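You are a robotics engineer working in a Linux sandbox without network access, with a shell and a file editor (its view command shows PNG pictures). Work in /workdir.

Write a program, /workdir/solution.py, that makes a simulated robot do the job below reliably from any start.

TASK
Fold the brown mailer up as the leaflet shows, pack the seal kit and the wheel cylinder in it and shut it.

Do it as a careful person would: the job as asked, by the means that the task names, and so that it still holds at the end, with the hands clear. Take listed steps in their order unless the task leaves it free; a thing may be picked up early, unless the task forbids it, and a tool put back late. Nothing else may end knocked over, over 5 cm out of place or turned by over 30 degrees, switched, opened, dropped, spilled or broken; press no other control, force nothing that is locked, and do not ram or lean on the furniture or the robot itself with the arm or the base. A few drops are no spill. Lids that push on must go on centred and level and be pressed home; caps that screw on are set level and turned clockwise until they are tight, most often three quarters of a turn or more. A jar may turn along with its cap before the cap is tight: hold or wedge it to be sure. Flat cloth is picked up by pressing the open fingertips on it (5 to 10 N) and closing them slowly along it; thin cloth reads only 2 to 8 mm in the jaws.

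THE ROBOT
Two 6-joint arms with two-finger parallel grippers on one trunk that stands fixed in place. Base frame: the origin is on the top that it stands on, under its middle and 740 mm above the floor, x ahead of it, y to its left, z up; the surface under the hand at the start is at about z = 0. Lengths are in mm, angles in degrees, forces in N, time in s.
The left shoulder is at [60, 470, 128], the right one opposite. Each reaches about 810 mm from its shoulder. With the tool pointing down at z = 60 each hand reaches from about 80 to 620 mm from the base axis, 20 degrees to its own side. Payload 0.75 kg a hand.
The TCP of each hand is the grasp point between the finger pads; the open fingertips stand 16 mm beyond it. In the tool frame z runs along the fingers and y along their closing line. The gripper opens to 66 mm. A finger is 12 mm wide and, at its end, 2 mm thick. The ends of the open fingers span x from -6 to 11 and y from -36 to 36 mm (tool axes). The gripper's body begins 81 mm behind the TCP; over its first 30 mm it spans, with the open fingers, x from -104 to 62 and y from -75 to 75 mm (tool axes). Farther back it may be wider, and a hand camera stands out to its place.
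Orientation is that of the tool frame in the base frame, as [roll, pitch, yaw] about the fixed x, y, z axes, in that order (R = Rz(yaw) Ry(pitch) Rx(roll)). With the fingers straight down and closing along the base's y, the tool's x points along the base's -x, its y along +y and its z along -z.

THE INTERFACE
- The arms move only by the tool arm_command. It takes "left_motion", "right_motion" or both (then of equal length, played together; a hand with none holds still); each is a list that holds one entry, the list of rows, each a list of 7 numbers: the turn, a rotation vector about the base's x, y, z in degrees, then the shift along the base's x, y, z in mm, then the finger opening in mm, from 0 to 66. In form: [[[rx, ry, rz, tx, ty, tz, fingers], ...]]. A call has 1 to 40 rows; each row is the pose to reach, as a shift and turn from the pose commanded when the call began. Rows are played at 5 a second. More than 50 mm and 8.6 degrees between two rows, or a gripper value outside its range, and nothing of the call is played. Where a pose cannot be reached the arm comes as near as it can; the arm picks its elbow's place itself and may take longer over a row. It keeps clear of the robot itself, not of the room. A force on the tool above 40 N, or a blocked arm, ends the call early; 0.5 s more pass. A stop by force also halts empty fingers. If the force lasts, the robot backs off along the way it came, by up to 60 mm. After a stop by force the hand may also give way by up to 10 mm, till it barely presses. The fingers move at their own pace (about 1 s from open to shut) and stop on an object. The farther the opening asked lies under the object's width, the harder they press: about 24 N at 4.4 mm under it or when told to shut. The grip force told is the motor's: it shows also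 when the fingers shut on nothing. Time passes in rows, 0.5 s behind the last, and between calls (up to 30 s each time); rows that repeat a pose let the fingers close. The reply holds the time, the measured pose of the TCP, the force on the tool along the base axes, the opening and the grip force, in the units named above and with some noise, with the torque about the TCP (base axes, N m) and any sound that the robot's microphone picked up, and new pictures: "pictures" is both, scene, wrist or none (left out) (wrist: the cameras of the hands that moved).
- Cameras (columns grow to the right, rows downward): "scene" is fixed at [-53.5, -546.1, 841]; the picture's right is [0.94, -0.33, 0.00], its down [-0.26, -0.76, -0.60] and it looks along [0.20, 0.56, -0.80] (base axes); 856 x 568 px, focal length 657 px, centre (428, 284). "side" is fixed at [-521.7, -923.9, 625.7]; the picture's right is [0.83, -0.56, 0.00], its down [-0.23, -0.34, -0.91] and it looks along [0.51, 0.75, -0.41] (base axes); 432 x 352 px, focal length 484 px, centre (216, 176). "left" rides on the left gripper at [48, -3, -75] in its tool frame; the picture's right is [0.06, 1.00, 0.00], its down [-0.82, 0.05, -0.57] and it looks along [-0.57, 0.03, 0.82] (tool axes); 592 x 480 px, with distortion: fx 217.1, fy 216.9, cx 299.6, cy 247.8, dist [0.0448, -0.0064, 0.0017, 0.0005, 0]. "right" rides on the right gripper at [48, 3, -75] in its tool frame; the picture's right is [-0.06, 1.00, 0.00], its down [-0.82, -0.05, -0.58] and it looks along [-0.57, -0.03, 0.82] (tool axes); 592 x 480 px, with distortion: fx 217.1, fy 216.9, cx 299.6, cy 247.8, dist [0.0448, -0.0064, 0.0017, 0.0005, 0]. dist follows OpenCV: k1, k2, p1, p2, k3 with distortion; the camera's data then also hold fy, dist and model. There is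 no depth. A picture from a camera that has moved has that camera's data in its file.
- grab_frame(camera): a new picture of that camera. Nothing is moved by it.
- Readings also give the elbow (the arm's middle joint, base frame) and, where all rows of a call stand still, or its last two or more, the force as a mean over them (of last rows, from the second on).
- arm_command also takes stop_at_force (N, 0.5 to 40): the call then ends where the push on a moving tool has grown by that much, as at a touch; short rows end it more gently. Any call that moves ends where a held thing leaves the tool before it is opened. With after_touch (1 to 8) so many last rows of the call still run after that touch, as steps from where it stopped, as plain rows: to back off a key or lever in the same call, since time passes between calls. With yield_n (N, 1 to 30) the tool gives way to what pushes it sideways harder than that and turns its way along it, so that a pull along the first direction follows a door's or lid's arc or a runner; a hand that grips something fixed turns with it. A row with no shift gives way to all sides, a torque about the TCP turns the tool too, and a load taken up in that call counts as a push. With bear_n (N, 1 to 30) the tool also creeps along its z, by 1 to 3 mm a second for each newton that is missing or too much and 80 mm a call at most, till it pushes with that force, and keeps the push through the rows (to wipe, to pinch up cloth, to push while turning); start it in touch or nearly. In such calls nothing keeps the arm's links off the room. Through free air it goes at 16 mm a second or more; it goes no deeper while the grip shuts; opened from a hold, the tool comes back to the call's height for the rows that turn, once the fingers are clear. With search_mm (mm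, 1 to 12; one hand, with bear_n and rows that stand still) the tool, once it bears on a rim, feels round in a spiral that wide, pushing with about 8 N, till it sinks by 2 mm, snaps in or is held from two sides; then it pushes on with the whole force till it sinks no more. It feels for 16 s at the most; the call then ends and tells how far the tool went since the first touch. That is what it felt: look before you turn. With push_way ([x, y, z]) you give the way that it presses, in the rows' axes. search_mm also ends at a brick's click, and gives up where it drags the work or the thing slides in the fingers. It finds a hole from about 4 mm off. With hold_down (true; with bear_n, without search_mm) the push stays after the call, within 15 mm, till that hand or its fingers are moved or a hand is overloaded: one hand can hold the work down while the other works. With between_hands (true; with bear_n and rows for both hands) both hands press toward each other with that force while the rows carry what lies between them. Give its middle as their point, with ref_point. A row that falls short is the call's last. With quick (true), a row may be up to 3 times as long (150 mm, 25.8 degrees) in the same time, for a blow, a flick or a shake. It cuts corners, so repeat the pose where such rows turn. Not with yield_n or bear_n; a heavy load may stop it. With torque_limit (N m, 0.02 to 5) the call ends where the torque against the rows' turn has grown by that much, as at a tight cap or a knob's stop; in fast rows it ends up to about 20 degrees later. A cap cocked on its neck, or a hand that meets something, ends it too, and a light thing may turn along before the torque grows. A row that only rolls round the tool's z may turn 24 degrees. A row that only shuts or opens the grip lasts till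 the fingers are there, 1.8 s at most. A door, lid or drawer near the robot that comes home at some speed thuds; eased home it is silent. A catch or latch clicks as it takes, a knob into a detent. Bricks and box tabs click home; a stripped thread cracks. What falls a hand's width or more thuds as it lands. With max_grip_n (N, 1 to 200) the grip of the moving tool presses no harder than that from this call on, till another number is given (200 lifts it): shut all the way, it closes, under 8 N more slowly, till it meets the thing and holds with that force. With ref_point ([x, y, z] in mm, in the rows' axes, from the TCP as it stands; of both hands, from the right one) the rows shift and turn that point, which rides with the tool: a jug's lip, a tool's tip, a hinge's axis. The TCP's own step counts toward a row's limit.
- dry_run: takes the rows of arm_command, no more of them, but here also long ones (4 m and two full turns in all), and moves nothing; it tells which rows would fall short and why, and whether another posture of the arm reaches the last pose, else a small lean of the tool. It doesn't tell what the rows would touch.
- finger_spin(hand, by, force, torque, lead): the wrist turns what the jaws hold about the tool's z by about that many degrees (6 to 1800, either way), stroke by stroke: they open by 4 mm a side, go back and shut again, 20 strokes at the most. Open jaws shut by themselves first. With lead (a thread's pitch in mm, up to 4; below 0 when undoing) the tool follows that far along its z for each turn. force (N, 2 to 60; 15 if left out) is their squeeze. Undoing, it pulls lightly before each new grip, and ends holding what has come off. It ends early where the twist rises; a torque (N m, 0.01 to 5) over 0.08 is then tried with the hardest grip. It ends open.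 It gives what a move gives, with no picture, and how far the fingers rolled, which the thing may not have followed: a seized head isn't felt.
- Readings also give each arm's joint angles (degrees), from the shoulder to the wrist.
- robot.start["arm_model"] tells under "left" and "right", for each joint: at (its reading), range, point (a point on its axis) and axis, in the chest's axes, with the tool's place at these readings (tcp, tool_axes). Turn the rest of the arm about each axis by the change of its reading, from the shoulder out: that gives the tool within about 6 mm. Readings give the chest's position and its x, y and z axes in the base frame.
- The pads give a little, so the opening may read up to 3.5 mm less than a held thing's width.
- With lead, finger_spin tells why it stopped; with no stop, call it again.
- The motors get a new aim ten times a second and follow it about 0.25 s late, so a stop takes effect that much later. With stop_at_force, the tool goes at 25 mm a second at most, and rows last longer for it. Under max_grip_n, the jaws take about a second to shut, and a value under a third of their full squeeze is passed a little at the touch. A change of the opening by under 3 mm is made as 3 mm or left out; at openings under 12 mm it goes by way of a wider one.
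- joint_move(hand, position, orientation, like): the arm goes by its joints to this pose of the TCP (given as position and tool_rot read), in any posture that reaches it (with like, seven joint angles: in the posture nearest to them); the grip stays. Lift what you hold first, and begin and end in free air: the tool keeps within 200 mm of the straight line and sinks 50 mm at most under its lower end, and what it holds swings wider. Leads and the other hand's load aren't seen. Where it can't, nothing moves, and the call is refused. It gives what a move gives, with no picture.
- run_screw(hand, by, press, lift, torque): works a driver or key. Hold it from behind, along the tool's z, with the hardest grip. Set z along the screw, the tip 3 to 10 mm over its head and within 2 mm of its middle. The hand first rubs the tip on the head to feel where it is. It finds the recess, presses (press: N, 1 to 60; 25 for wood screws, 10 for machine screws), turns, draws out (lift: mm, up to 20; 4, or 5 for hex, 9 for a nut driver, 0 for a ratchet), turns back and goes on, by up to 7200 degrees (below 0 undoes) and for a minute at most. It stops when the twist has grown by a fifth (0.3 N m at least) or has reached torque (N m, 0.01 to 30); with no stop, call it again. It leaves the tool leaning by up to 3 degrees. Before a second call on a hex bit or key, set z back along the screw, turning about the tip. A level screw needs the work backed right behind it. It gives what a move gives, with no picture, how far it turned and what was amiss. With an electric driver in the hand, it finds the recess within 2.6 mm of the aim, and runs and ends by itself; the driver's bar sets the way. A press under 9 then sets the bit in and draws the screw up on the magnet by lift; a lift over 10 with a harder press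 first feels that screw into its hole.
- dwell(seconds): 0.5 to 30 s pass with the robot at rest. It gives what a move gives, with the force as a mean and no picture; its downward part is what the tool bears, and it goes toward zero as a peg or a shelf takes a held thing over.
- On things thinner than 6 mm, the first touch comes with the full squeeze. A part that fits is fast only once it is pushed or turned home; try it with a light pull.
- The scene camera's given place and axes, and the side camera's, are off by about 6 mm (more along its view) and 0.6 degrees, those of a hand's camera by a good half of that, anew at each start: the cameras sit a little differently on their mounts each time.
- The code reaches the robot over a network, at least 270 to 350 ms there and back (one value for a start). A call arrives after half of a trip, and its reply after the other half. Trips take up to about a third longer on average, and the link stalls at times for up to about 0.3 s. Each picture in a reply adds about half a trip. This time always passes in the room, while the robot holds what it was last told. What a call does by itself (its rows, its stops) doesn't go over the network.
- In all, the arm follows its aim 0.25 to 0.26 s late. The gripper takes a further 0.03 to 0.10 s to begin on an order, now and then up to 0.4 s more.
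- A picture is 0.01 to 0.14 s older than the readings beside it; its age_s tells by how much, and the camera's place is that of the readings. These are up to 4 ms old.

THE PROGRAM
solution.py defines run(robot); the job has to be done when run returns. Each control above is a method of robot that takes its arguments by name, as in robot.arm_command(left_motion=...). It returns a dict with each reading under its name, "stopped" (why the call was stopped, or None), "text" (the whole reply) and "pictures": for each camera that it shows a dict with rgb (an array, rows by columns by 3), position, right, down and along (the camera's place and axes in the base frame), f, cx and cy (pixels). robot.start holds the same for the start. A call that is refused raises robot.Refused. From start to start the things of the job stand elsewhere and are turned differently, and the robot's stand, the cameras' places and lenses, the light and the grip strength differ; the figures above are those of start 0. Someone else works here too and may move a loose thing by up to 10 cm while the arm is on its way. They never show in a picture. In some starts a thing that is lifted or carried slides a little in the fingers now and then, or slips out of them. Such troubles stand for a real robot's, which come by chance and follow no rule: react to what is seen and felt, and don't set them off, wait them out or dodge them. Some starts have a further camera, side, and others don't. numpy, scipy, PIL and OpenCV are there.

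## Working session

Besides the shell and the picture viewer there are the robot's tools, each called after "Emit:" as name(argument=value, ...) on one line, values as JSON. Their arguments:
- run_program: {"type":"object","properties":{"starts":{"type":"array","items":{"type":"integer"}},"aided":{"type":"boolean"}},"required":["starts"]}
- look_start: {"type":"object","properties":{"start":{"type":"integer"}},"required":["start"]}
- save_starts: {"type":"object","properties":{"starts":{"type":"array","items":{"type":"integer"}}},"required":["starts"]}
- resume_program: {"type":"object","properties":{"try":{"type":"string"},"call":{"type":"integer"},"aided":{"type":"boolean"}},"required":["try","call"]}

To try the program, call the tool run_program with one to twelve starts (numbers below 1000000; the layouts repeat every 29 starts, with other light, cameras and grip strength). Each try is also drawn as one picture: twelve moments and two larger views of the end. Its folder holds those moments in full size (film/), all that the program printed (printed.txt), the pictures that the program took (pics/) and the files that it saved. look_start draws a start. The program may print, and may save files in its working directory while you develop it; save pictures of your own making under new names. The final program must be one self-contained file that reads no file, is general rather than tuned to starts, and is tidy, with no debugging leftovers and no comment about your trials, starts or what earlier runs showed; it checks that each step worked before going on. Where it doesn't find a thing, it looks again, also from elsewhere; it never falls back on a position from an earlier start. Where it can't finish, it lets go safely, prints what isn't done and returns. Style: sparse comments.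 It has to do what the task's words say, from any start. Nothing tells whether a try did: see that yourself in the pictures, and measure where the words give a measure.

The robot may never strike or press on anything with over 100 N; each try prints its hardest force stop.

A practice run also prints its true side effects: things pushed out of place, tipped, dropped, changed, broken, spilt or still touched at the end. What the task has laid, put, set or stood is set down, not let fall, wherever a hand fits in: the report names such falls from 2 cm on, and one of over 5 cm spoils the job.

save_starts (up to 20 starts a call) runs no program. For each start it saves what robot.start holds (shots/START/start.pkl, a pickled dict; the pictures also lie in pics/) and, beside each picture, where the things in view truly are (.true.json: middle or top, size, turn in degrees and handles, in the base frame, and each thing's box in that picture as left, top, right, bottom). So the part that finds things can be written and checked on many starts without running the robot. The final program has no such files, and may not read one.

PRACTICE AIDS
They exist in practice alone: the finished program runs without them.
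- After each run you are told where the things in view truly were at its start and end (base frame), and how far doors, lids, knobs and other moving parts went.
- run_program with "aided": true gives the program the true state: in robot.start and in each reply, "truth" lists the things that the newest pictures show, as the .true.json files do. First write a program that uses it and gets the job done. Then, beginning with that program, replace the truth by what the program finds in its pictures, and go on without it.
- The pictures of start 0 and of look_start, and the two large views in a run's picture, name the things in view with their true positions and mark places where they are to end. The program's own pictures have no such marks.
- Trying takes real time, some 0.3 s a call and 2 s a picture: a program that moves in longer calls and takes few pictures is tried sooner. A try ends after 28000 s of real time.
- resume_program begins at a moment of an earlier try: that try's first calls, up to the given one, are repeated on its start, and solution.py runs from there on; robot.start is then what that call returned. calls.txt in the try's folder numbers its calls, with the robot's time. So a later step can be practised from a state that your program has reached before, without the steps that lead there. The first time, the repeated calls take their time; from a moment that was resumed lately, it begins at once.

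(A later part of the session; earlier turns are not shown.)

```bash
cd /workdir; cat dev/see.py dev/track.py dev/goods.py
```

```text
def survey():
    """Points along the panels' edges with their outward normals, a map of the flat blank, and which crease moves which panel."""
    rim, chart, moves = [], np.full((500, 500), -1, np.int16), np.eye(len(PANELS), dtype=bool)
    for k, (parent, _, _, shape) in enumerate(PANELS.values()):
        shape = np.array(shape, float); cv2.fillPoly(chart, [np.int32((shape + CHART) * 16)], k, shift=4)
        sense = np.sign(cv2.contourArea(np.float32(shape), True))
        for a, b in zip(shape, np.roll(shape, -1, 0)):
            length = np.linalg.norm(b - a); t = (b - a) / length; n = int(length / 6.5)
            rim += [(k, *(a + t * length * (i + .5) / n), t[1] * sense, -t[0] * sense) for i in range(n)]
        if parent: moves[:, k] |= moves[:, list(PANELS).index(parent)]
    rim = np.array(rim); return rim[:, 0].astype(int), rim[:, 1:3], rim[:, 3:], chart, moves
CHART = A(170, 250)
RIM_PANEL, RIM_AT, RIM_OUT, PANEL_MAP, MOVES = survey()
CREASE_AT = np.array([(*p[1], 1.5) for p in PANELS.values()])
CREASE_WAY = np.array([(p[2][1], -p[2][0], 0) for p in PANELS.values()], float)
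def twists(axes, points):
    """Shift and turn, per degree, of turns about axes through points."""
    return np.radians(np.c_[np.cross(points, axes), axes])
def free_twists(R, p): return np.r_[np.c_[R.T, np.zeros((3, 3))], twists(R.T, p)]
class Guess:
    """Unknowns, with what is expected of them."""
    def __init__(s, mean, doubt):
        s.mean = np.array(mean, float); s.x = s.mean.copy(); s.doubt = np.zeros_like(s.x) + doubt; s.left = s.doubt.copy()
def layout(place, bends):
    """The frames of all panels."""
    m = Mailer(); m.p, m.yaw, m.angle = A(*place[:2], 0), place[2], dict(zip(PANELS, bends))
    return [np.array(k) for k in zip(*m.frames().values())]
class View:
    """A picture without distortion. rig holds the errors of joints, foot and mount, own what is left of them in this picture."""
    def __init__(s, c, rig, hand, hidden, slack):
        U, _, V = np.linalg.svd(np.array([c['right'], c['down'], c['along']], float).T); R, p = U @ V, np.array(c['position'], float)
        s.K = np.array([[c['f'], 0, c['cx']], [0, c.get('fy', c['f']), c['cy']], [0, 0, 1.]]); s.rgb = np.asarray(c['rgb'])
        s.mask = np.zeros(s.rgb.shape[:2], np.uint8)
        if 'dist' in c:
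            flat = cv2.undistort(np.dstack([s.rgb, s.mask + 255]), s.K, np.array(c['dist'], float)); s.rgb, s.mask = flat[..., :3].copy(), cv2.dilate(np.uint8(flat[..., 3] < 255), None)
        s.rig, s.hand, s.hidden, s.own = rig, hand, hidden, Guess(np.zeros(6), np.repeat(slack, 3))
        if hand: s.q = hand.q(); p0, R0 = hand.kin.fk(s.q); R, p = R0.T @ R, (p - p0) @ R0
        s.mount = R, p; s.update()
        light = cv2.GaussianBlur(np.log(s.rgb.astype(np.float32) + 10), (0, 0), .6)
        for hull in hidden: s.cover(hull)
        s.img = np.dstack([light.mean(2), 2.5 * (light[..., 0] - light[..., 2]), np.full_like(light[..., 0], .5)]); s.img[s.mask > 0] = np.nan
    def update(s):
        R, p = s.mount; R, p = rotv(s.rig.x[15:]) @ R, p + s.rig.x[12:15]; Rt, pivot, joints = np.eye(3), A(200, 100, 0), np.zeros((12, 6))
        if s.hand:
            pt, Rt, J, at = s.hand.kin.warped(s.rig.x).fk(s.q, True); R, p, pivot, joints = Rt @ R, pt + Rt @ p, pt + Rt @ TIP, np.r_[twists(J[3:].T, at), free_twists(np.eye(3), at[0])]
        Q = rotv(s.own.x[3:]); s.R, s.p = Q @ R, Q @ (p - pivot) + pivot + s.own.x[:3]
        s.twists = np.r_[joints, free_twists(Rt, s.p), free_twists(np.eye(3), pivot)]; s.M = s.R @ s.K.T
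    def pixel(s, P):
        Q = (P - s.p) @ s.M; return np.where(Q[..., 2:] > 8, Q[..., :2] / np.maximum(Q[..., 2:], 8), -99)
    def rays(s, q): return np.concatenate([q, np.ones_like(q[..., :1])], -1) @ np.linalg.inv(s.M)
    def at(s, q): return cv2.remap(s.img, np.float32(q), None, cv2.INTER_LINEAR, borderValue=(np.nan,) * 3)
    def cover(s, hull):
        Q = (hull - s.p) @ s.M; a, b = Q[Q[:, 2] > 8][:, None], Q[Q[:, 2] <= 8][None]
        Q = np.r_[a[:, 0], (a + (b - a) * (a[..., 2:] - 8) / (a[..., 2:] - b[..., 2:])).reshape(-1, 3)]
        if len(Q): cv2.fillConvexPoly(s.mask, cv2.convexHull(np.int32(Q[:, :2] / Q[:, 2:])), 1)
    def cast(s, F, rays):
        """The panel that each ray meets first (or -1), and how far along."""
        eye = np.einsum('kji,kj->ki', F[0], s.p - F[1]); D = rays @ F[0]
        far = ((3 * (eye[:, 2] > 1.5) - eye[:, 2])[:, None] / (D[..., 2] + 1e-9))
        u, v = (np.clip(eye[:, i, None] + far * D[..., i] + CHART[i] + .5, 0, 499).astype(int) for i in (0, 1))
        far = np.where((PANEL_MAP[v, u] == np.arange(len(eye))[:, None]) & (far > 0), far, np.inf); first = far.min(0)
        return np.where(first < np.inf, far.argmin(0), -1), first
    def edges(s, F, panels=None):
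        """The edges that face the camera: panel, place, way across the line of sight, and whether anything but card lies behind."""
        side = ((s.p - F[1]) * F[0][:, :, 2]).sum(1) > 1.5; i = slice(None) if panels is None else panels[RIM_PANEL]; k = RIM_PANEL[i]; R = F[0][k]
        P = np.einsum('nij,nj->ni', R, np.c_[RIM_AT[i], 3 * side[k]]) + F[1][k]; out = np.einsum('nij,nj->ni', R[:, :, :2], RIM_OUT[i]); ray = P - s.p
        across = unit(np.cross(ray, np.cross(out, R[:, :, 2]))); slant = (across * out).sum(1); across *= np.sign(slant)[:, None]
        hit, far = (x.reshape(2, -1) for x in s.cast(F, np.r_[ray - 2.5 * out, ray + 5 * across]))
        flush = (hit[1] >= 0) & (np.abs((F[0][hit[1], :, 2] * R[:, :, 2]).sum(1)) > .9) & (side[hit[1]] == side[k])
        keep = (hit[0] == k) & (np.abs(slant) > .15) & ~flush & ((far[1] - 1) * np.linalg.norm(ray, axis=1) > -9)
        return k[keep], P[keep], across[keep], hit[1][keep] < 0
    def learn(s, F=None):
        """Rates each pixel as card by its colour, from where card is expected, or else as brighter and browner than the table."""
        q = grid(range(2, s.img.shape[1], 6), range(2, s.img.shape[0], 6)); c = s.at(q[None])[0]; rays = s.rays(q); seen = np.isfinite(c[:, 0])
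        spot = s.p - rays * (s.p[2] / np.minimum(rays[:, 2:], -1e-3)); near = seen & (np.linalg.norm(spot[:, :2] - (230, 50), axis=1) < (700 if s.hand else 430)) & (spot[:, 0] > -40)
        img = np.nan_to_num(s.img[..., :2])
        if near.sum() < 50: return
        if F is None:
            tone = np.percentile(c[near, 1], 60); wood = near & (c[:, 1] > tone - .4); d = img - np.percentile(c[wood, :2], 40, axis=0)
            s.img[..., 2] = np.clip(d[..., 0] * 1.6 + d[..., 1] * 1., 0, 1) * (d[..., 1] > -.4); return
        card = seen & (s.cast(F, rays)[0] >= 0); cell = np.clip((img - (2.3, -1)) * (16, 14), 0, 63).astype(np.uint8); cells = cell[np.int32(q[:, 1]), np.int32(q[:, 0])].astype(int) @ (64, 1)
        count = lambda pick: cv2.GaussianBlur(np.float32(np.bincount(cells[pick], minlength=4096).reshape(64, 64)), (0, 0), 1.)
        yes, no = count(card), count(near & ~card); s.img[..., 2] = ((yes + .01) / (yes + no + .03))[cell[..., 0], cell[..., 1]]
def edginess(inner, outer, open_):
    """How well two colours fit an edge of card, from 0 to 1."""
    step = np.minimum(np.hypot(inner[..., 0] - outer[..., 0], inner[..., 1] - outer[..., 1]) / .3, 1)
    return step * inner[..., 2] * np.where(open_, 1 - outer[..., 2], .5)
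def place_search(views, place, bends, reach, step, about):
    """Tries shifts and turns all round a place. Returns the best."""
    n = np.ceil(np.divide(reach, step)); H = grid(*(np.arange(-k, k + 1) * d for k, d in zip(n[[0, 0, 1]], A(*step)[[0, 0, 1]]))); F = layout(place, bends); score = 0
    turns, which = np.unique(H[:, 2], return_inverse=True); Q = np.array([Rz(a) for a in turns]); shift = (H * (1, 1, 0) + about)[:, None]
    for v in views:
        _, P, across, open_ = (x[::2] for x in v.edges(F)); gap = np.maximum(.7 * step[0], 1.5 * np.linalg.norm(P - v.p, axis=1, keepdims=True) / v.K[0, 0])
        if not len(P): continue
        inner, outer = (v.at(v.pixel(((P + k * gap * across - about) @ Q.transpose(0, 2, 1))[which] + shift)) for k in (-1, 1))
        score = score + np.nansum(edginess(inner, outer, open_) - .12, 1)
    h = H[np.argmax(score - 2 * ((H / A(*reach)[[0, 0, 1]]) ** 2).sum(1))]
    return A(*(Rz(h[2]) @ (A(*place[:2], 0) - about) + about + h * (1, 1, 0))[:2], place[2] + h[2])
def match(v, F, reach):
    """Looks for each edge within reach (mm) of where it should be. Keeps in the view: panel, point, normal, offset along it, weight."""
    k, P, across, open_ = v.edges(F); q = v.pixel(P); seen = np.isfinite(v.at(q[None])[0, :, 0]) if len(P) else np.zeros(0, bool)
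    k, P, across, open_, q = (x[seen] for x in (k, P, across, open_, q)); v.found = None
    if len(P) < 3: return
    tangent = v.pixel(P + unit(np.cross(across, P - v.p))) - q; n = unit(tangent[:, ::-1] * (1, -1)); scale = ((v.pixel(P + across) - q) * n).sum(1); n *= np.sign(scale)[:, None]
    scale = np.clip(np.abs(scale), .7, 2); tap = .5 * np.maximum(scale, 1); t = np.arange(-2 * reach - 8, 2 * reach + 9.)
    line = q[:, None] + (n * tap[:, None])[:, None] * t[:, None]; c = sum(v.at(line + d * unit(tangent)[:, None] * scale[:, None, None]) for d in (-2, 0, 2)) / 3
    slope = np.hypot(*(c[:, 2:, :2] - c[:, :-2, :2]).transpose(2, 0, 1) * A(1, .5)[:, None, None]); slope = (slope[:, 5:-7] + 2 * slope[:, 6:-6] + slope[:, 7:-5]) / 4
    wide = (c[:, :-4] + c[:, 2:-2] + c[:, 4:]) / 3; fit = edginess(wide[:, :-12], wide[:, 12:], open_[:, None])
    peak = (slope[:, 1:-1] >= slope[:, :-2]) & (slope[:, 1:-1] > slope[:, 2:]); off = t[8:-8] * tap[:, None]
    rate = np.nan_to_num(fit * peak * np.sqrt(np.minimum(slope[:, 1:-1] / .25, 1))); best = (rate * np.exp(-.6 * (off / scale[:, None] / reach) ** 2)).argmax(1); i = np.arange(len(P))
    a, b, c = (slope[i, best + d] for d in range(3)); off = off[i, best] + np.nan_to_num(tap * .5 * (a - c) / np.minimum(a - 2 * b + c, -1e-6))
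    v.found = dict(k=k, at=np.einsum('nji,nj->ni', F[0][k], P - F[1][k]), n=n, goal=(q * n).sum(1) + off, w=np.clip(rate[i, best] / .3 - .15, 0, 1), scale=scale,
                   clear=np.isfinite(fit[:, fit.shape[1] // 2]), open=open_)
def solve(views, bends, tol, rounds=3):
    """Robust least squares for all unknowns that the views hang on. tol is the misfit, in mm, from which a point counts less."""
    views = [v for v in views if v.found]; blocks = list(dict.fromkeys([bends] + [g for v in views for g in (v.place, v.rig, v.own)]))
    ends = np.cumsum([len(g.x) for g in blocks]); cols = {g: np.arange(e - len(g.x), e) for g, e in zip(blocks, ends)}
    for _ in range(rounds):
        H = np.diag(np.concatenate([g.doubt ** -2. for g in blocks])); rhs = H @ np.concatenate([g.mean - g.x for g in blocks]); frames = {}
        for v in views:
            F = frames[v.place] = frames.get(v.place) or layout(v.place.x, bends.x); f = v.found; k = f['k']
            P = np.einsum('nij,nj->ni', F[0][k], f['at']) + F[1][k]; q = v.pixel(P); along = (q * f['n']).sum(1)
            g = (f['n'] @ v.M[:, :2].T - along[:, None] * v.M[:, 2]) / np.maximum((P - v.p) @ v.M[:, 2:], 8) / f['scale'][:, None]; g = np.c_[g, np.cross(P, g)]
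            creases = twists(np.einsum('kij,kj->ki', F[0], CREASE_WAY), np.einsum('kij,kj->ki', F[0], CREASE_AT) + F[1])
            J = np.c_[g @ creases.T * MOVES[:, k].T, g @ free_twists(np.eye(3), F[1][0])[[0, 1, 5]].T, -g @ v.twists.T]
            f['miss'] = miss = (f['goal'] - along) / f['scale']; w = f['w'] / (1 + (miss / tol) ** 2) ** 2 / tol ** 2
            c = np.concatenate([cols[x] for x in (bends, v.place, v.rig, v.own)]); H[np.ix_(c, c)] += J.T @ (J * w[:, None]); rhs[c] += J.T @ (w * miss)
        C = np.linalg.inv(H); d = C @ rhs
        for g in blocks: g.x = g.x + d[cols[g]]; g.left = np.sqrt(np.diag(C))[cols[g]]
        for v in views: v.update()
    return C, cols
def refine(views, bends, reaches):
    for reach in reaches:
        for v in views: match(v, layout(v.place.x, bends.x), reach)
        solve(views, bends, max(reach / 2.5, .9))
def support(views, panels=None):
    """How many of the edge points in view were found where they belong, and how many were in view."""
    good = seen = 0
    for f in (v.found for v in views if v.found):
        pick = f['clear'] & (True if panels is None else panels[f['k']]); hit = (f['w'] > .25) & (np.abs(f['miss']) < 1.6)
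        good += int((pick & hit).sum()); seen += int((pick & (hit | f['open'])).sum())
    return good, seen
FINGER = np.array([(x, y, z) for z, xs, ys in ((17.5, (-7, 11), (-1.5, 4)), (-36, (-24, 24), (1, 29)), (-53, (-30, 30), (2, 35)), (-75, (-30, 30), (2, 35))) for x in xs for y in ys], float)
def rod(a, b, r): return np.vstack([p + r * grid(*[(-1, 1)] * 3) for p in (a, b)])
def bulk(h, own):
    """Convex shapes round a hand and its arm. Its own camera sees only the fingers."""
    p, R, _, at = h.real.fk(h.q(), True); shape = FINGER + (0 if own else 3) * np.sign(FINGER - FINGER.mean(0))
    parts = [(shape + (0, h.width() / 2, 0)) * (1, k, 1) for k in (-1, 1)]
    if not own: parts += [grid((-38, 30), (-80, 80), (-110, -70)), grid((25, 66), (-14, 14), (-100, -68)), grid((-120, 38), (-36, 36), (-155, -90)), grid((-38, 38), (-38, 38), (-235, -105))]
    return [x @ R.T + p for x in parts] + ([] if own else [rod(at[4], at[2], 36), rod(at[2], at[1], 36), rod(at[1], at[0] * (1, 1, 0), 55)])
POLE = [rod(A(0, 0, 40), A(0, 0, 50), 42), rod(A(-5, 0, 90), A(-100, 0, 650), 20)]
def find_flat(v, guess, reach):
    """Fits the flat blank to one picture, whose camera may be some degrees off. Tells whether it fits."""
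    flat = Guess(np.zeros(len(PANELS)), 1e-3); rig, slack = v.rig, v.own.doubt; v.rig = Guess(rig.x, 1e-3); v.own.doubt = np.repeat((8., 3.), 3); x = guess; v.learn()
    for span, step in ([(reach, (25, 10))] if reach[0] > 50 else []) + [((40, 12), (8, 3))]: x = place_search([v], x, flat.x, span, step, A(*x[:2], 0) + Rz(x[2]) @ A(50, 0, 0))
    v.place = Guess(x, (20, 20, 6)); refine([v], flat, (14, 9)); v.learn(layout(v.place.x, flat.x)); refine([v], flat, (6, 4, 3))
    good, seen = support([v]); v.rig, v.own.doubt = rig, slack
    return good > max(45, .7 * seen)
def calibrate(views, place):
    """Finds the errors of joints and camera mounts from pictures that were each fitted to the flat blank."""
    flat = Guess(np.zeros(len(PANELS)), 1e-3)
    for v in views: v.place = place; v.found['w'] = v.found['w'] * (np.abs(v.found['miss']) < 2); v.own.x = np.zeros(6); v.update()
    for tol in (30, 8, 3, 1): solve(views, flat, tol, 2)
    return flat
def take_view(b, name, slack):
    hand = {'left': b.L, 'right': b.R}.get(name); hidden = POLE + [x for h in (b.L, b.R) for x in bulk(h, h is hand)]
    return View(b.call('grab_frame', camera=name)['pictures'][name], b.rigs[name], hand, hidden, slack)
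ARM_DOUBT = A(3, 3, 3, 3, 3, 3, 2, 2.5, 2, .45, .6, .1, 3, 3, 3, .4, .4, .4)
SCENE_DOUBT = np.r_[np.full(12, 1e-3), 8, 8, 8, .6, .6, .6]
SLACK = dict(scene=(1., .15), left=(1., .3), right=(1., .3))
SEATED = dict(outer=90, top=80, inner=99.5, fear=89.5, bear=89.5)
def stride(j):
    """The turn of a crease that moves the farthest edge by 6 mm."""
    return min(7, 340 / ((RIM_AT[MOVES[j, RIM_PANEL]] - CREASE_AT[j, :2]) @ list(PANELS.values())[j][2]).max())
def rate(views, place, bends):
    """How well a shape fits the pictures, less how unlikely it is."""
    F = layout(place, bends.x); total = -3 * np.log1p(((bends.x - bends.mean) / bends.doubt) ** 2).sum()
    for v in views:
        _, P, across, open_ = v.edges(F)
        if not len(P): continue
        inner, outer, *line = v.at(v.pixel(P + A(-3.2, 3.2, -1.6, 0, 1.6)[:, None, None] * across))
        step = np.minimum(np.hypot(*(inner - outer)[:, :2].T) / .3, 1) * np.minimum(1, np.where(open_, 2 - 2 * outer[:, 2], 1))
        groove = np.clip((np.minimum(inner[:, 0], outer[:, 0]) - np.min(line, 0)[:, 0]) / .2, 0, 1) * ~open_
        total += np.nansum((.85 * step + .4 * groove) * np.minimum(1, 2 * inner[:, 2]) - np.where(open_, .38, .3))
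    return total
def bend_search(views, place, bends, j, lo, hi):
    """Tries the angles of one crease. Returns how much the fit has gained."""
    def score(a): bends.x[j] = a; return rate(views, place, bends)
    angles = [bends.x[j], *np.arange(max(lo, -50), min(hi, 125), stride(j))]; scores = [score(a) for a in angles]
    bends.x[j] = angles[np.argmax(scores)]; return max(scores) - scores[0]
def fit(views, x, bends, before):
    """Fits pose and creases, from near the right place. Creases that may have moved are tried from their former angle to past the one expected."""
    for reach, step in (((28, 9), (7, 3)), ((6, 3), (3, 1.5))): x = place_search(views, x, bends.x, reach, step, A(*x[:2], 0))
    for v in views: v.learn(layout(x, bends.x))
    for j in np.flatnonzero(bends.doubt > 4.5): bend_search(views, x, bends, j, min(before[j], bends.x[j]) - 1.5 * bends.doubt[j], max(before[j], bends.x[j]) + 1.5 * bends.doubt[j])
    place, mean = Guess(x, (8, 8, 3)), bends.mean
    for v in views: v.place = place
    for _ in range(2):
        bends.mean = np.where(np.abs(bends.x - mean) > 2 * bends.doubt, bends.x, mean); refine(views, bends, (6, 4))
        for v in views: v.learn(layout(place.x, bends.x))
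        refine(views, bends, (3,)); gain = 0
        for j in np.flatnonzero(bends.doubt > 1):
            good, seen = support(views, MOVES[j])
            if seen - good > max(4, .35 * seen): gain += bend_search(views, place.x, bends, j, bends.x[j] - 35, bends.x[j] + 35)
        if gain < 1.5: break
    else: refine(views, bends, (5, 3))
    good, seen = support(views); bends.mean = mean
    return rate(views, place.x, bends), good / (seen + 10), place.x, bends.x
def look(b, doubt=12, place=None, was=None, others=(), **expect):
    m = b.box; views = [take_view(b, name, slack) for name, slack in SLACK.items()]; before = A(*m.angle.values())
    fixed = {k + end: a for end in b.seated for k, a in SEATED.items()}; now = A(*m.p[:2], m.yaw); found = []
    shapes = [A(*{**m.angle, **expect, **k, **fixed}.values()) for k in ({}, *others)]
    spread = [.1 if k in fixed or k == 'base' else doubt if k in expect and k[:3] != 'top' else 3 for k in PANELS]; reaches = [None, ((60, 21), (10, 3)), ((150, 50), (15, 6))]
    if place is not None: now = was * .15 + place * .85; reaches[0] = (20 + .3 * np.linalg.norm((place - was)[:2]), 6 + .3 * abs(place[2] - was[2])), (8, 3)
    for reach in reaches:
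        for k, shape in enumerate(shapes):
            for v in views: v.own.x = np.zeros(6); v.update(); v.learn(None if reach else layout(now, shape))
            x = place_search(views, now, shape, *reach, A(*now[:2], 0)) if reach else now
            bends = Guess(shape, spread); score, *rest = fit(views, x, bends, shape if k else before); found.append((score - 3 * (k > 0), *rest))
        _, share, x, angles = max(found, key=lambda k: k[0])
        if share > .68: break
    if share > .4: m.p, m.yaw = A(*x[:2], 0), x[2]; m.angle.update(zip(PANELS, angles))
    return views, bends
KIT, CYLINDER = 'seal kit', 'wheel cylinder'
OUTLINE = {KIT: (73, 47, 8), CYLINDER: (76, 28, 13)}
def plan(v, centre, yaw, half):
    """Blue light and brownness of a picture as seen from above, on the level of centre and turned by yaw, a pixel to the mm."""
    R = Rz(yaw); H = v.M.T @ np.c_[R[:, :2], centre - R @ A(half, half, 0) - v.p]
    flat = cv2.GaussianBlur(cv2.warpPerspective(v.img, H, (2 * half + 1,) * 2, flags=cv2.INTER_LINEAR | cv2.WARP_INVERSE_MAP, borderValue=(np.nan,) * 3), (5, 5), 0)
    return flat[..., 0] - flat[..., 1] / 5, flat[..., 1]
def locate(v, name, near, reach):
    """Looks for a patch of the thing's size that is less brown than the wood round it. near is on the level that it lies on. Returns place and yaw, or None."""
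    length, width, height = OUTLINE[name]; half = int(reach + 50); blue, brown = plan(v, near + height * UP, 0, half); seen = np.isfinite(brown); found = []
    if seen.sum() < 3000: return None
    unseen = cv2.dilate(np.uint8(~seen), np.ones((7, 7)))
    for cut in np.percentile(brown[seen], 70) - A(.2, .35, .5, .65):
        cool = cv2.morphologyEx(np.uint8(brown < cut), cv2.MORPH_OPEN, cv2.getStructuringElement(cv2.MORPH_ELLIPSE, (13, 13)))
        for c in cv2.findContours(cool, cv2.RETR_EXTERNAL, cv2.CHAIN_APPROX_NONE)[0]:
            M = cv2.moments(c)
            if not .6 < M['m00'] / length / width < 1.6: continue
            patch = cv2.fillPoly(cool * 0, [c], 1); ring = (cv2.dilate(patch, np.ones((21, 21))) > patch) & seen; shine = np.nanpercentile(blue[patch > 0], 20) - np.median(blue[ring])
            if (shine > 0) != (name == KIT): continue
            yaw = np.degrees(np.arctan2(2 * M['mu11'], M['mu20'] - M['mu02'])) / 2; size = np.ptp(c[:, 0] @ Rz(yaw)[:2, :2], axis=0) + 1
            misfit = np.hypot(*(size - (length, width)) / (12, 7)) + 5 * max(0, .8 - M['m00'] / size.prod()) + 5 * unseen[c[:, 0, 1], c[:, 0, 0]].mean()
            found.append((misfit, near + A(M['m10'], M['m01'], 0) / M['m00'] - A(half, half, 0), yaw, size, shine))
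    return min(found, key=lambda k: k[0], default=(9, A(0,0,0), 0, 0, 0))
```

```bash
cd /workdir; cat dev/act.py dev/dbg.py
```

```text
def pad(R, width): return finger(R, -UP, width)
def finger(R, way, width):
    """The tip of the finger that lies toward a way."""
    return TIP + A(0, width / 2, 0) * np.sign(R[:, 1] @ way + 1e-9)
def corners(R, width): return (grid((-6, 11), (-width / 2 - 2, width / 2 + 2), (16,)) - TIP) @ R.T
def sole(R, width=0):
    """The lowest point of the fingertips, from their middle."""
    C = corners(R, width); w = np.exp(C[:, 2].min() - C[:, 2]); return A(*(w @ C / w.sum())[:2], C[:, 2].min())
def give(h):
    """How far the arm yields upward, in mm per N."""
    return .1 + .9 * (np.linalg.norm((h.tip() - h.kin.point[0])[:2]) / 600) ** 2
def travel(b, h, *poses, grip=0, off=TIP):
    for p, R in poses: b.go({h: h.swing(p, R, grip, off)}, off=off, hold=0)
def touch(b, h, p, R, off):
    """Sets a fingertip lightly on the table."""
    p = p + ((R @ (off - TIP))[2] - sole(R, h.grip)[2]) * UP
    b.go({h: [(p + 20 * UP, R), (p + 9 * UP,)]}, off=off, speed=8)
    b.settle({h: (p + 6 * UP, R)}, off=off, n=2)
    b.go({h: [(p - max(2, 3 * give(h)) * UP,)]}, off=off, speed=4)
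    for _ in range(4):
        z = h.tip(off)[2]; b.go({h: [(h.aimed(off)[0] - 1.5 * UP,)]}, off=off)
        if z - h.tip(off)[2] < .4: break
    log('  touch', h.name[0], 'z %.1f give %.2f pen %.1f' % (h.tip(off)[2] - p[2], give(h), (h.tip(off) - h.aimed(off)[0])[2]), 'F', h.get('force'))
def hold(b, goals, force, tag):
    """Presses on the card with the fingertips."""
    low = {h: p - sole(R, h.grip) for h, (p, R) in goals.items()}
    b.go({h: [(low[h] + 24 * UP, goals[h][1]), (low[h] + 8 * UP,)] for h in goals}, speed=14)
    b.settle({h: (low[h] + 5 * UP, goals[h][1]) for h in goals}, tol=2, n=1)
    b.go({h: [(low[h],)] for h in goals}, speed=4, hold=0); b.press(goals, force, tag)
    for h in goals: log('  hold', h.name[0], b.box.local(h.tip() - low[h] + b.box.p), 'F', h.get('force'))
def let_go(b, hands, by=60):
    hands = [h for h in hands if h in b.holds]
    if hands: b.go({h: [(h.tip() + 25 * UP,), (h.tip() + 25 * UP - (by - 25) * h.true()[1][:, 2],)] for h in hands}, speed=20, hold=0)
    for h in hands: b.resync(h)
def back_out(b, h):
    """Draws a hand that is near the work back along its fingers."""
    for _ in range(3):
        p, R = h.true(); b.holds.pop(h, None)
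        if p[2] > 230 or np.linalg.norm(p - b.box.p) > 260 and p[2] > 90: break
        try:
            if h.get('gripper_force') > 4 and h.width() > 2: b.go({h: [(None, None, min(66, h.width() + 14))]}, hold=3, max_grip_n=200)
            b.go({h: [(h.tip() - 25 * R[:, 2],), (h.tip() - 75 * R[:, 2] + 10 * UP,)]}, speed=12, max_grip_n=200); break
        except Blocked: continue
    b.resync(h)
def follow(b, h, way, off=TIP, most=28, near=2.5, tries=3):
    """Goes through poses under load, one at a time, and leads by what the arm has yielded so far."""
    lag, start = np.zeros(3), b.box.p
    for k, (p, *rest) in enumerate(way + way[-1:] * tries):
        p = p + b.box.p - start
        b.go({h: [(p + lag, *rest)]}, speed=9, off=off, hold=0); lack = p - h.tip(off)
        if k >= len(way) - 1: log('    lack', lack @ Rz(b.box.yaw), 'lag', lag @ Rz(b.box.yaw), 'F', (h.get('force') @ Rz(b.box.yaw)).round(), 'other', (b.L if h is b.R else b.R).get('force').round())
        if k >= len(way) - 1 and np.linalg.norm(lack) < near: break
        lag = lag + .85 * lack; lag *= min(1, most / np.linalg.norm(lag))
def steer(b, h, way, loose=A(0, 0, 0), **kw):
    """Like follow, but with time for the fingers at each pose. Along loose the hand may stay off."""
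    lag, start = np.zeros(3), b.box.p
    for p, *rest in way:
        p = p + b.box.p - start; b.go({h: [(p + lag, *rest)]}, speed=10, **kw); lack = p - h.tip(); lag += .7 * (lack - loose * (loose @ lack)); peek(b, 'steer', h.name)
    return lag
def arc(at, a0, a1, step=9): return [at(a) for a in np.linspace(a0, a1, int(abs(a1 - a0) / step) + 2)[1:]]
def blend(m, a0, a1, R0, R1): return lambda a: m.aim(*(A(*R0) + (A(*R1) - R0) * np.clip((a - a0) / (a1 - a0), 0, 1)))
FLANKS = np.array([(x, y * (2 + .44 * d), -d) for d in np.arange(0, 60, 1.) for x in (min(-8, -5 - .33 * d), max(9, 5 + .33 * d)) for y in (-1, 1)])
def face(m, name, u, v, R, top=99, inner=False):
    """Where the shut fingertips are when they, or their flanks up to top above them, bear on a panel's outer (or inner) face, for each angle of its crease."""
    _, _, out, shape = PANELS[name]; rest = max(np.dot(shape, out)) - np.dot((u, v), out)
    def at(a, **others):
        F, t = m.frames(**{name: a}, **others)[name]; n = F[:, 2] * (-1 if inner else 1); Q = R(a) if callable(R) else R; P = FLANKS @ Q.T
        return F @ A(u, v, 3 * inner) + t - n * (P @ n)[(P @ F @ A(*out, 0) < rest) & (P[:, 2] < top)].max(), Q
    return at
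def clasp(b, h, pose):
    """Takes an upright wall in the jaws from above."""
    p, Q = pose(); travel(b, h, (p - 80 * Q[:, 2], Q), grip=40); look(b); p, Q = pose()
    b.settle({h: (p - 45 * Q[:, 2], Q)}, n=2); b.go({h: [(p,)]}, speed=12); b.settle({h: (p, Q)}, n=1, tol=2); b.go({h: [(None, None, 0)]}, hold=6)
def unclasp(b, h):
    b.go({h: [(None, None, 36)]}, hold=3); b.go({h: [(h.tip() - 80 * h.true()[1][:, 2],)]}, speed=15, hold=0); b.resync(h)
STATIONS = dict(back=(148, 166, 53), front=(270, 158, 11), R=(236, 162, 8), L=(264, 58, 0))
def carry(b, h, pose, station, slack=6):
    """Slides the mailer to a station by one of its walls. The wall bends before the mailer follows, so a second try aims beyond."""
    m, b.station = b.box, station; x, y, yaw = STATIONS[station]; lead = np.zeros(3)
    for k in range(5):
        miss = A(x, y, 0) - m.p
        if abs(yaw - m.yaw) < 2.5 + k and np.linalg.norm(miss) < slack + 3 * k: return
        if k == 4: raise Failed
        if k: lead += .7 * miss * min(1, 25 / np.linalg.norm(miss))
        clasp(b, h, pose); before = A(*m.p[:2], m.yaw); R = Rz(yaw - m.yaw); goal = A(x, y, 1.5) + lead + R @ (h.tip() - m.p), R @ h.aimed()[1]
        b.go({h: [goal]}, speed=14, turn=3.5); b.settle({h: goal}, n=1, tol=2); show(b, 'carried', h); unclasp(b, h); look(b, place=A(x, y, yaw), was=before)
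class Side:
    """The mailer as seen for the work on one side. Figures are given for the right one and mirrored for the left."""
    def __init__(s, b, end):
        s.m, s.end, s.k = b.box, end, 1 if end == 'R' else -1; s.work, s.hold = (b.R, b.L)[::s.k]
    def n(s, name): return name if name in PANELS else name + s.end
    def all(s, **angles): return {s.n(k): a for k, a in angles.items()}
    def at(s, u, v, z): return s.m.at(u, v * s.k, z)
    def way(s, u, v, z): return s.m.way(u, v * s.k, z)
    def aim(s, heading, tilt, roll): return s.m.aim(heading * s.k, tilt, roll * s.k)
    def on(s, name, u, v, z=1.5, **angles): return s.m.on(s.n(name), u, v * s.k, z, **s.all(**angles))
    def face(s, name, u, v, R, **kw): return face(s.m, s.n(name), u, v * s.k, R, **kw)
    def angle(s, name): return s.m.angle[s.n(name)]
import pickle, os, json
LOG = open('log.txt', 'w')
np.set_printoptions(precision=1, suppress=True, linewidth=200)
def log(*a): print(*a, file=LOG, flush=True)
MOCK = os.getcwd().startswith('/tmp/mock')
WATCH, ALL = False, ('scene', 'left', 'right')
TRUTH, TRACE, N, STEP = {}, [], [0], ['']
NAMES = {'front wall': 'front', 'back wall': 'back', 'lid': 'lid', 'tuck flap': 'tuck'}
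for _s, _n in (('left', 'L'), ('right', 'R')):
    NAMES.update({_s + k: v + _n for k, v in ((' front ear', 'fear'), (' back ear', 'bear'), (' lid wing', 'wing'), (' outer wall', 'outer'), (' wall top', 'top'), (' inner wall', 'inner'))})
KNOWN = tuple(h + k + ':' for h in ('left_', 'right_') for k in ('position', 'tool_rot', 'force', 'torque', 'gripper_width', 'gripper_force', 'joint angles', 'elbow')) + ('time_s', 'chest', 'taken', 'stops so', 'left_mean', 'right_mean', 'left joints allow', 'right joints allow', 'left_still', 'right_still')
def take(r):
    for x in r.get('truth') or []:
        k = x['name'].replace('brown mailer ', ''); TRUTH[NAMES.get(k, k)] = x
_call = Bot.call
def _logged(s, name, **a):
    N[0] += 1; r = _call(s, name, **a); take(r)
    if name == 'grab_frame' and STEP[0] == 'start' and not MOCK: pickle.dump((r, s.last), open('%03d_tour_%s.pkl' % (N[0], a['camera']), 'wb'))
    for l in r.get('text', '').split('\n'):
        if l and not l.startswith(KNOWN) and name != 'grab_frame' and not MOCK: log(N[0], '>>', l.replace('; the commanded pose is now the measured one', '').replace('(the readings are from after the stop)', '')[:230])
    return r
Bot.call = _logged
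def show(b, tag, *hs, off=TIP):
    m = b.box
    for h in hs or (b.L, b.R):
        log(N[0], tag, h.name[0], 'tip', m.local(h.tip(off)), 'err', (h.tip(off) - h.aimed(off)[0]) @ Rz(m.yaw), 'F', (h.get('force') @ Rz(m.yaw)).round(), 'w', h.width())
def snap(b, tag, cams, **info):
    TRUTH.clear()
    for c in cams:
        r = b.call('grab_frame', camera=c)
        pickle.dump((r, dict(b.last, step=STEP[0], box=copy.deepcopy(vars(b.box)), holds=[h.name for h in b.holds], **info)), open('%03d_%s_%s.pkl' % (N[0], tag, c), 'wb'))
    t = TRUTH.get('brown mailer')
    log(N[0], tag, 't', b.last['time_s'], t and (t['centre'], t['yaw'] + 90, t['tilt']), ' '.join('%s=%.0f' % (k, TRUTH[k]['now']) for k in PANELS if abs(TRUTH.get(k, {}).get('now', 0)) >= 1.5))
def peek(b, tag, *cams, **expect):
    if MOCK: b.r.expect(b, STEP[0] + ':' + tag, expect)
    elif WATCH or tag in ALWAYS: snap(b, tag, cams or ('scene',))
def pin(b, place):
    t = TRUTH.get('brown mailer'); log('  free place', place.x, t and (t['centre'], t['yaw'] + 90))
    if t and PIN: place.mean = A(*t['centre'][:2], place.x[2] + (t['yaw'] + 90 - place.x[2] + 180) % 360 - 180); place.doubt = A(.3, .3, .3)
def true_look(b, doubt=12, place=None, was=None, **expect):
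    m = b.box
    if MOCK: return b.r.expect(b, STEP[0] + ':look', dict(expect, **({} if place is None else dict(pose=place))))
    snap(b, 'look', ('scene', 'left', 'right'), args=dict(doubt=doubt, place=place, was=was, **expect)); t = TRUTH.get('brown mailer')
    if t: m.p, m.yaw = A(*t['centre'][:2], 0), m.yaw + (t['yaw'] + 90 - m.yaw + 180) % 360 - 180
    m.angle.update(expect); m.angle.update({k: TRUTH[k]['now'] for k in PANELS if 'now' in TRUTH.get(k, {})})
def mock_start(b):
    b.rigs = {}
    for poses in TOUR: b.go({h: h.swing(A(*k[:3]), aim(*k[3:]), 66) for h, k in zip(b.hands, poses)}, speed=42, turn=7.8); peek(b, 'tour')
ALWAYS, PIN, STOP = ('blocked', 'goods', 'high', 'above', 'lifted', 'down', 'pinch', 'up', 'under'), True, None
def run(robot):
    """Runs the steps; /workdir/resume.pkl (if there) is the state saved after one of them."""
    old = pickle.load(open('/workdir/resume.pkl', 'rb')) if os.path.exists('/workdir/resume.pkl') else None
    if old: robot.start.setdefault('arm_model', old['arm_model'])
    b = Bot(robot); model = robot.start['arm_model']; take(robot.start); todo = [(f.__name__ + e, f, e, g) for f, e, g in STEPS]; names = [k[0] for k in todo]
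    if STOP: todo = todo[:names.index(STOP) + 1]
    if MOCK: robot.bot = b; todo[0] = ('start', mock_start, '', {})
    if old:
        b.rigs = {k: Guess(x, 1e-3) for k, x in old['rigs'].items()}
        for h in b.hands: vars(h).update(old[h.name]); h.real = h.kin.warped(b.rigs[h.name].x)
        vars(b.box).update(old['box']); vars(b).update(old['bot']); N[0] = old['n']; b.holds = {h: old['holds'][h.name] for h in b.hands if h.name in old['holds']}
        todo = todo[names.index(old['step']) + 1:]
        if MOCK: robot.place(old)
    for name, *step in todo:
        log('==', name); STEP[0] = name
        try: perform(b, *step)
        except Failed as e: log('FAILED', name); print('FAILED', name); MOCK or snap(b, 'failed', ('scene', 'left', 'right')); return
        st = dict(step=name, n=N[0], arm_model=model, box=vars(b.box), last={k: v for k, v in b.last.items() if k != 'pictures'}, holds={h.name: k for h, k in b.holds.items()},
                  bot={k: v for k, v in vars(b).items() if k not in ('r', 'last', 'box', 'L', 'R', 'rigs', 'hands', 'holds')}, rigs={k: g.x for k, g in b.rigs.items()})
        for h in b.hands: st[h.name] = {k: v for k, v in vars(h).items() if k not in ('bot', 'kin', 'real')}
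        pickle.dump(st, open('state_%s.pkl' % name, 'wb'))
```

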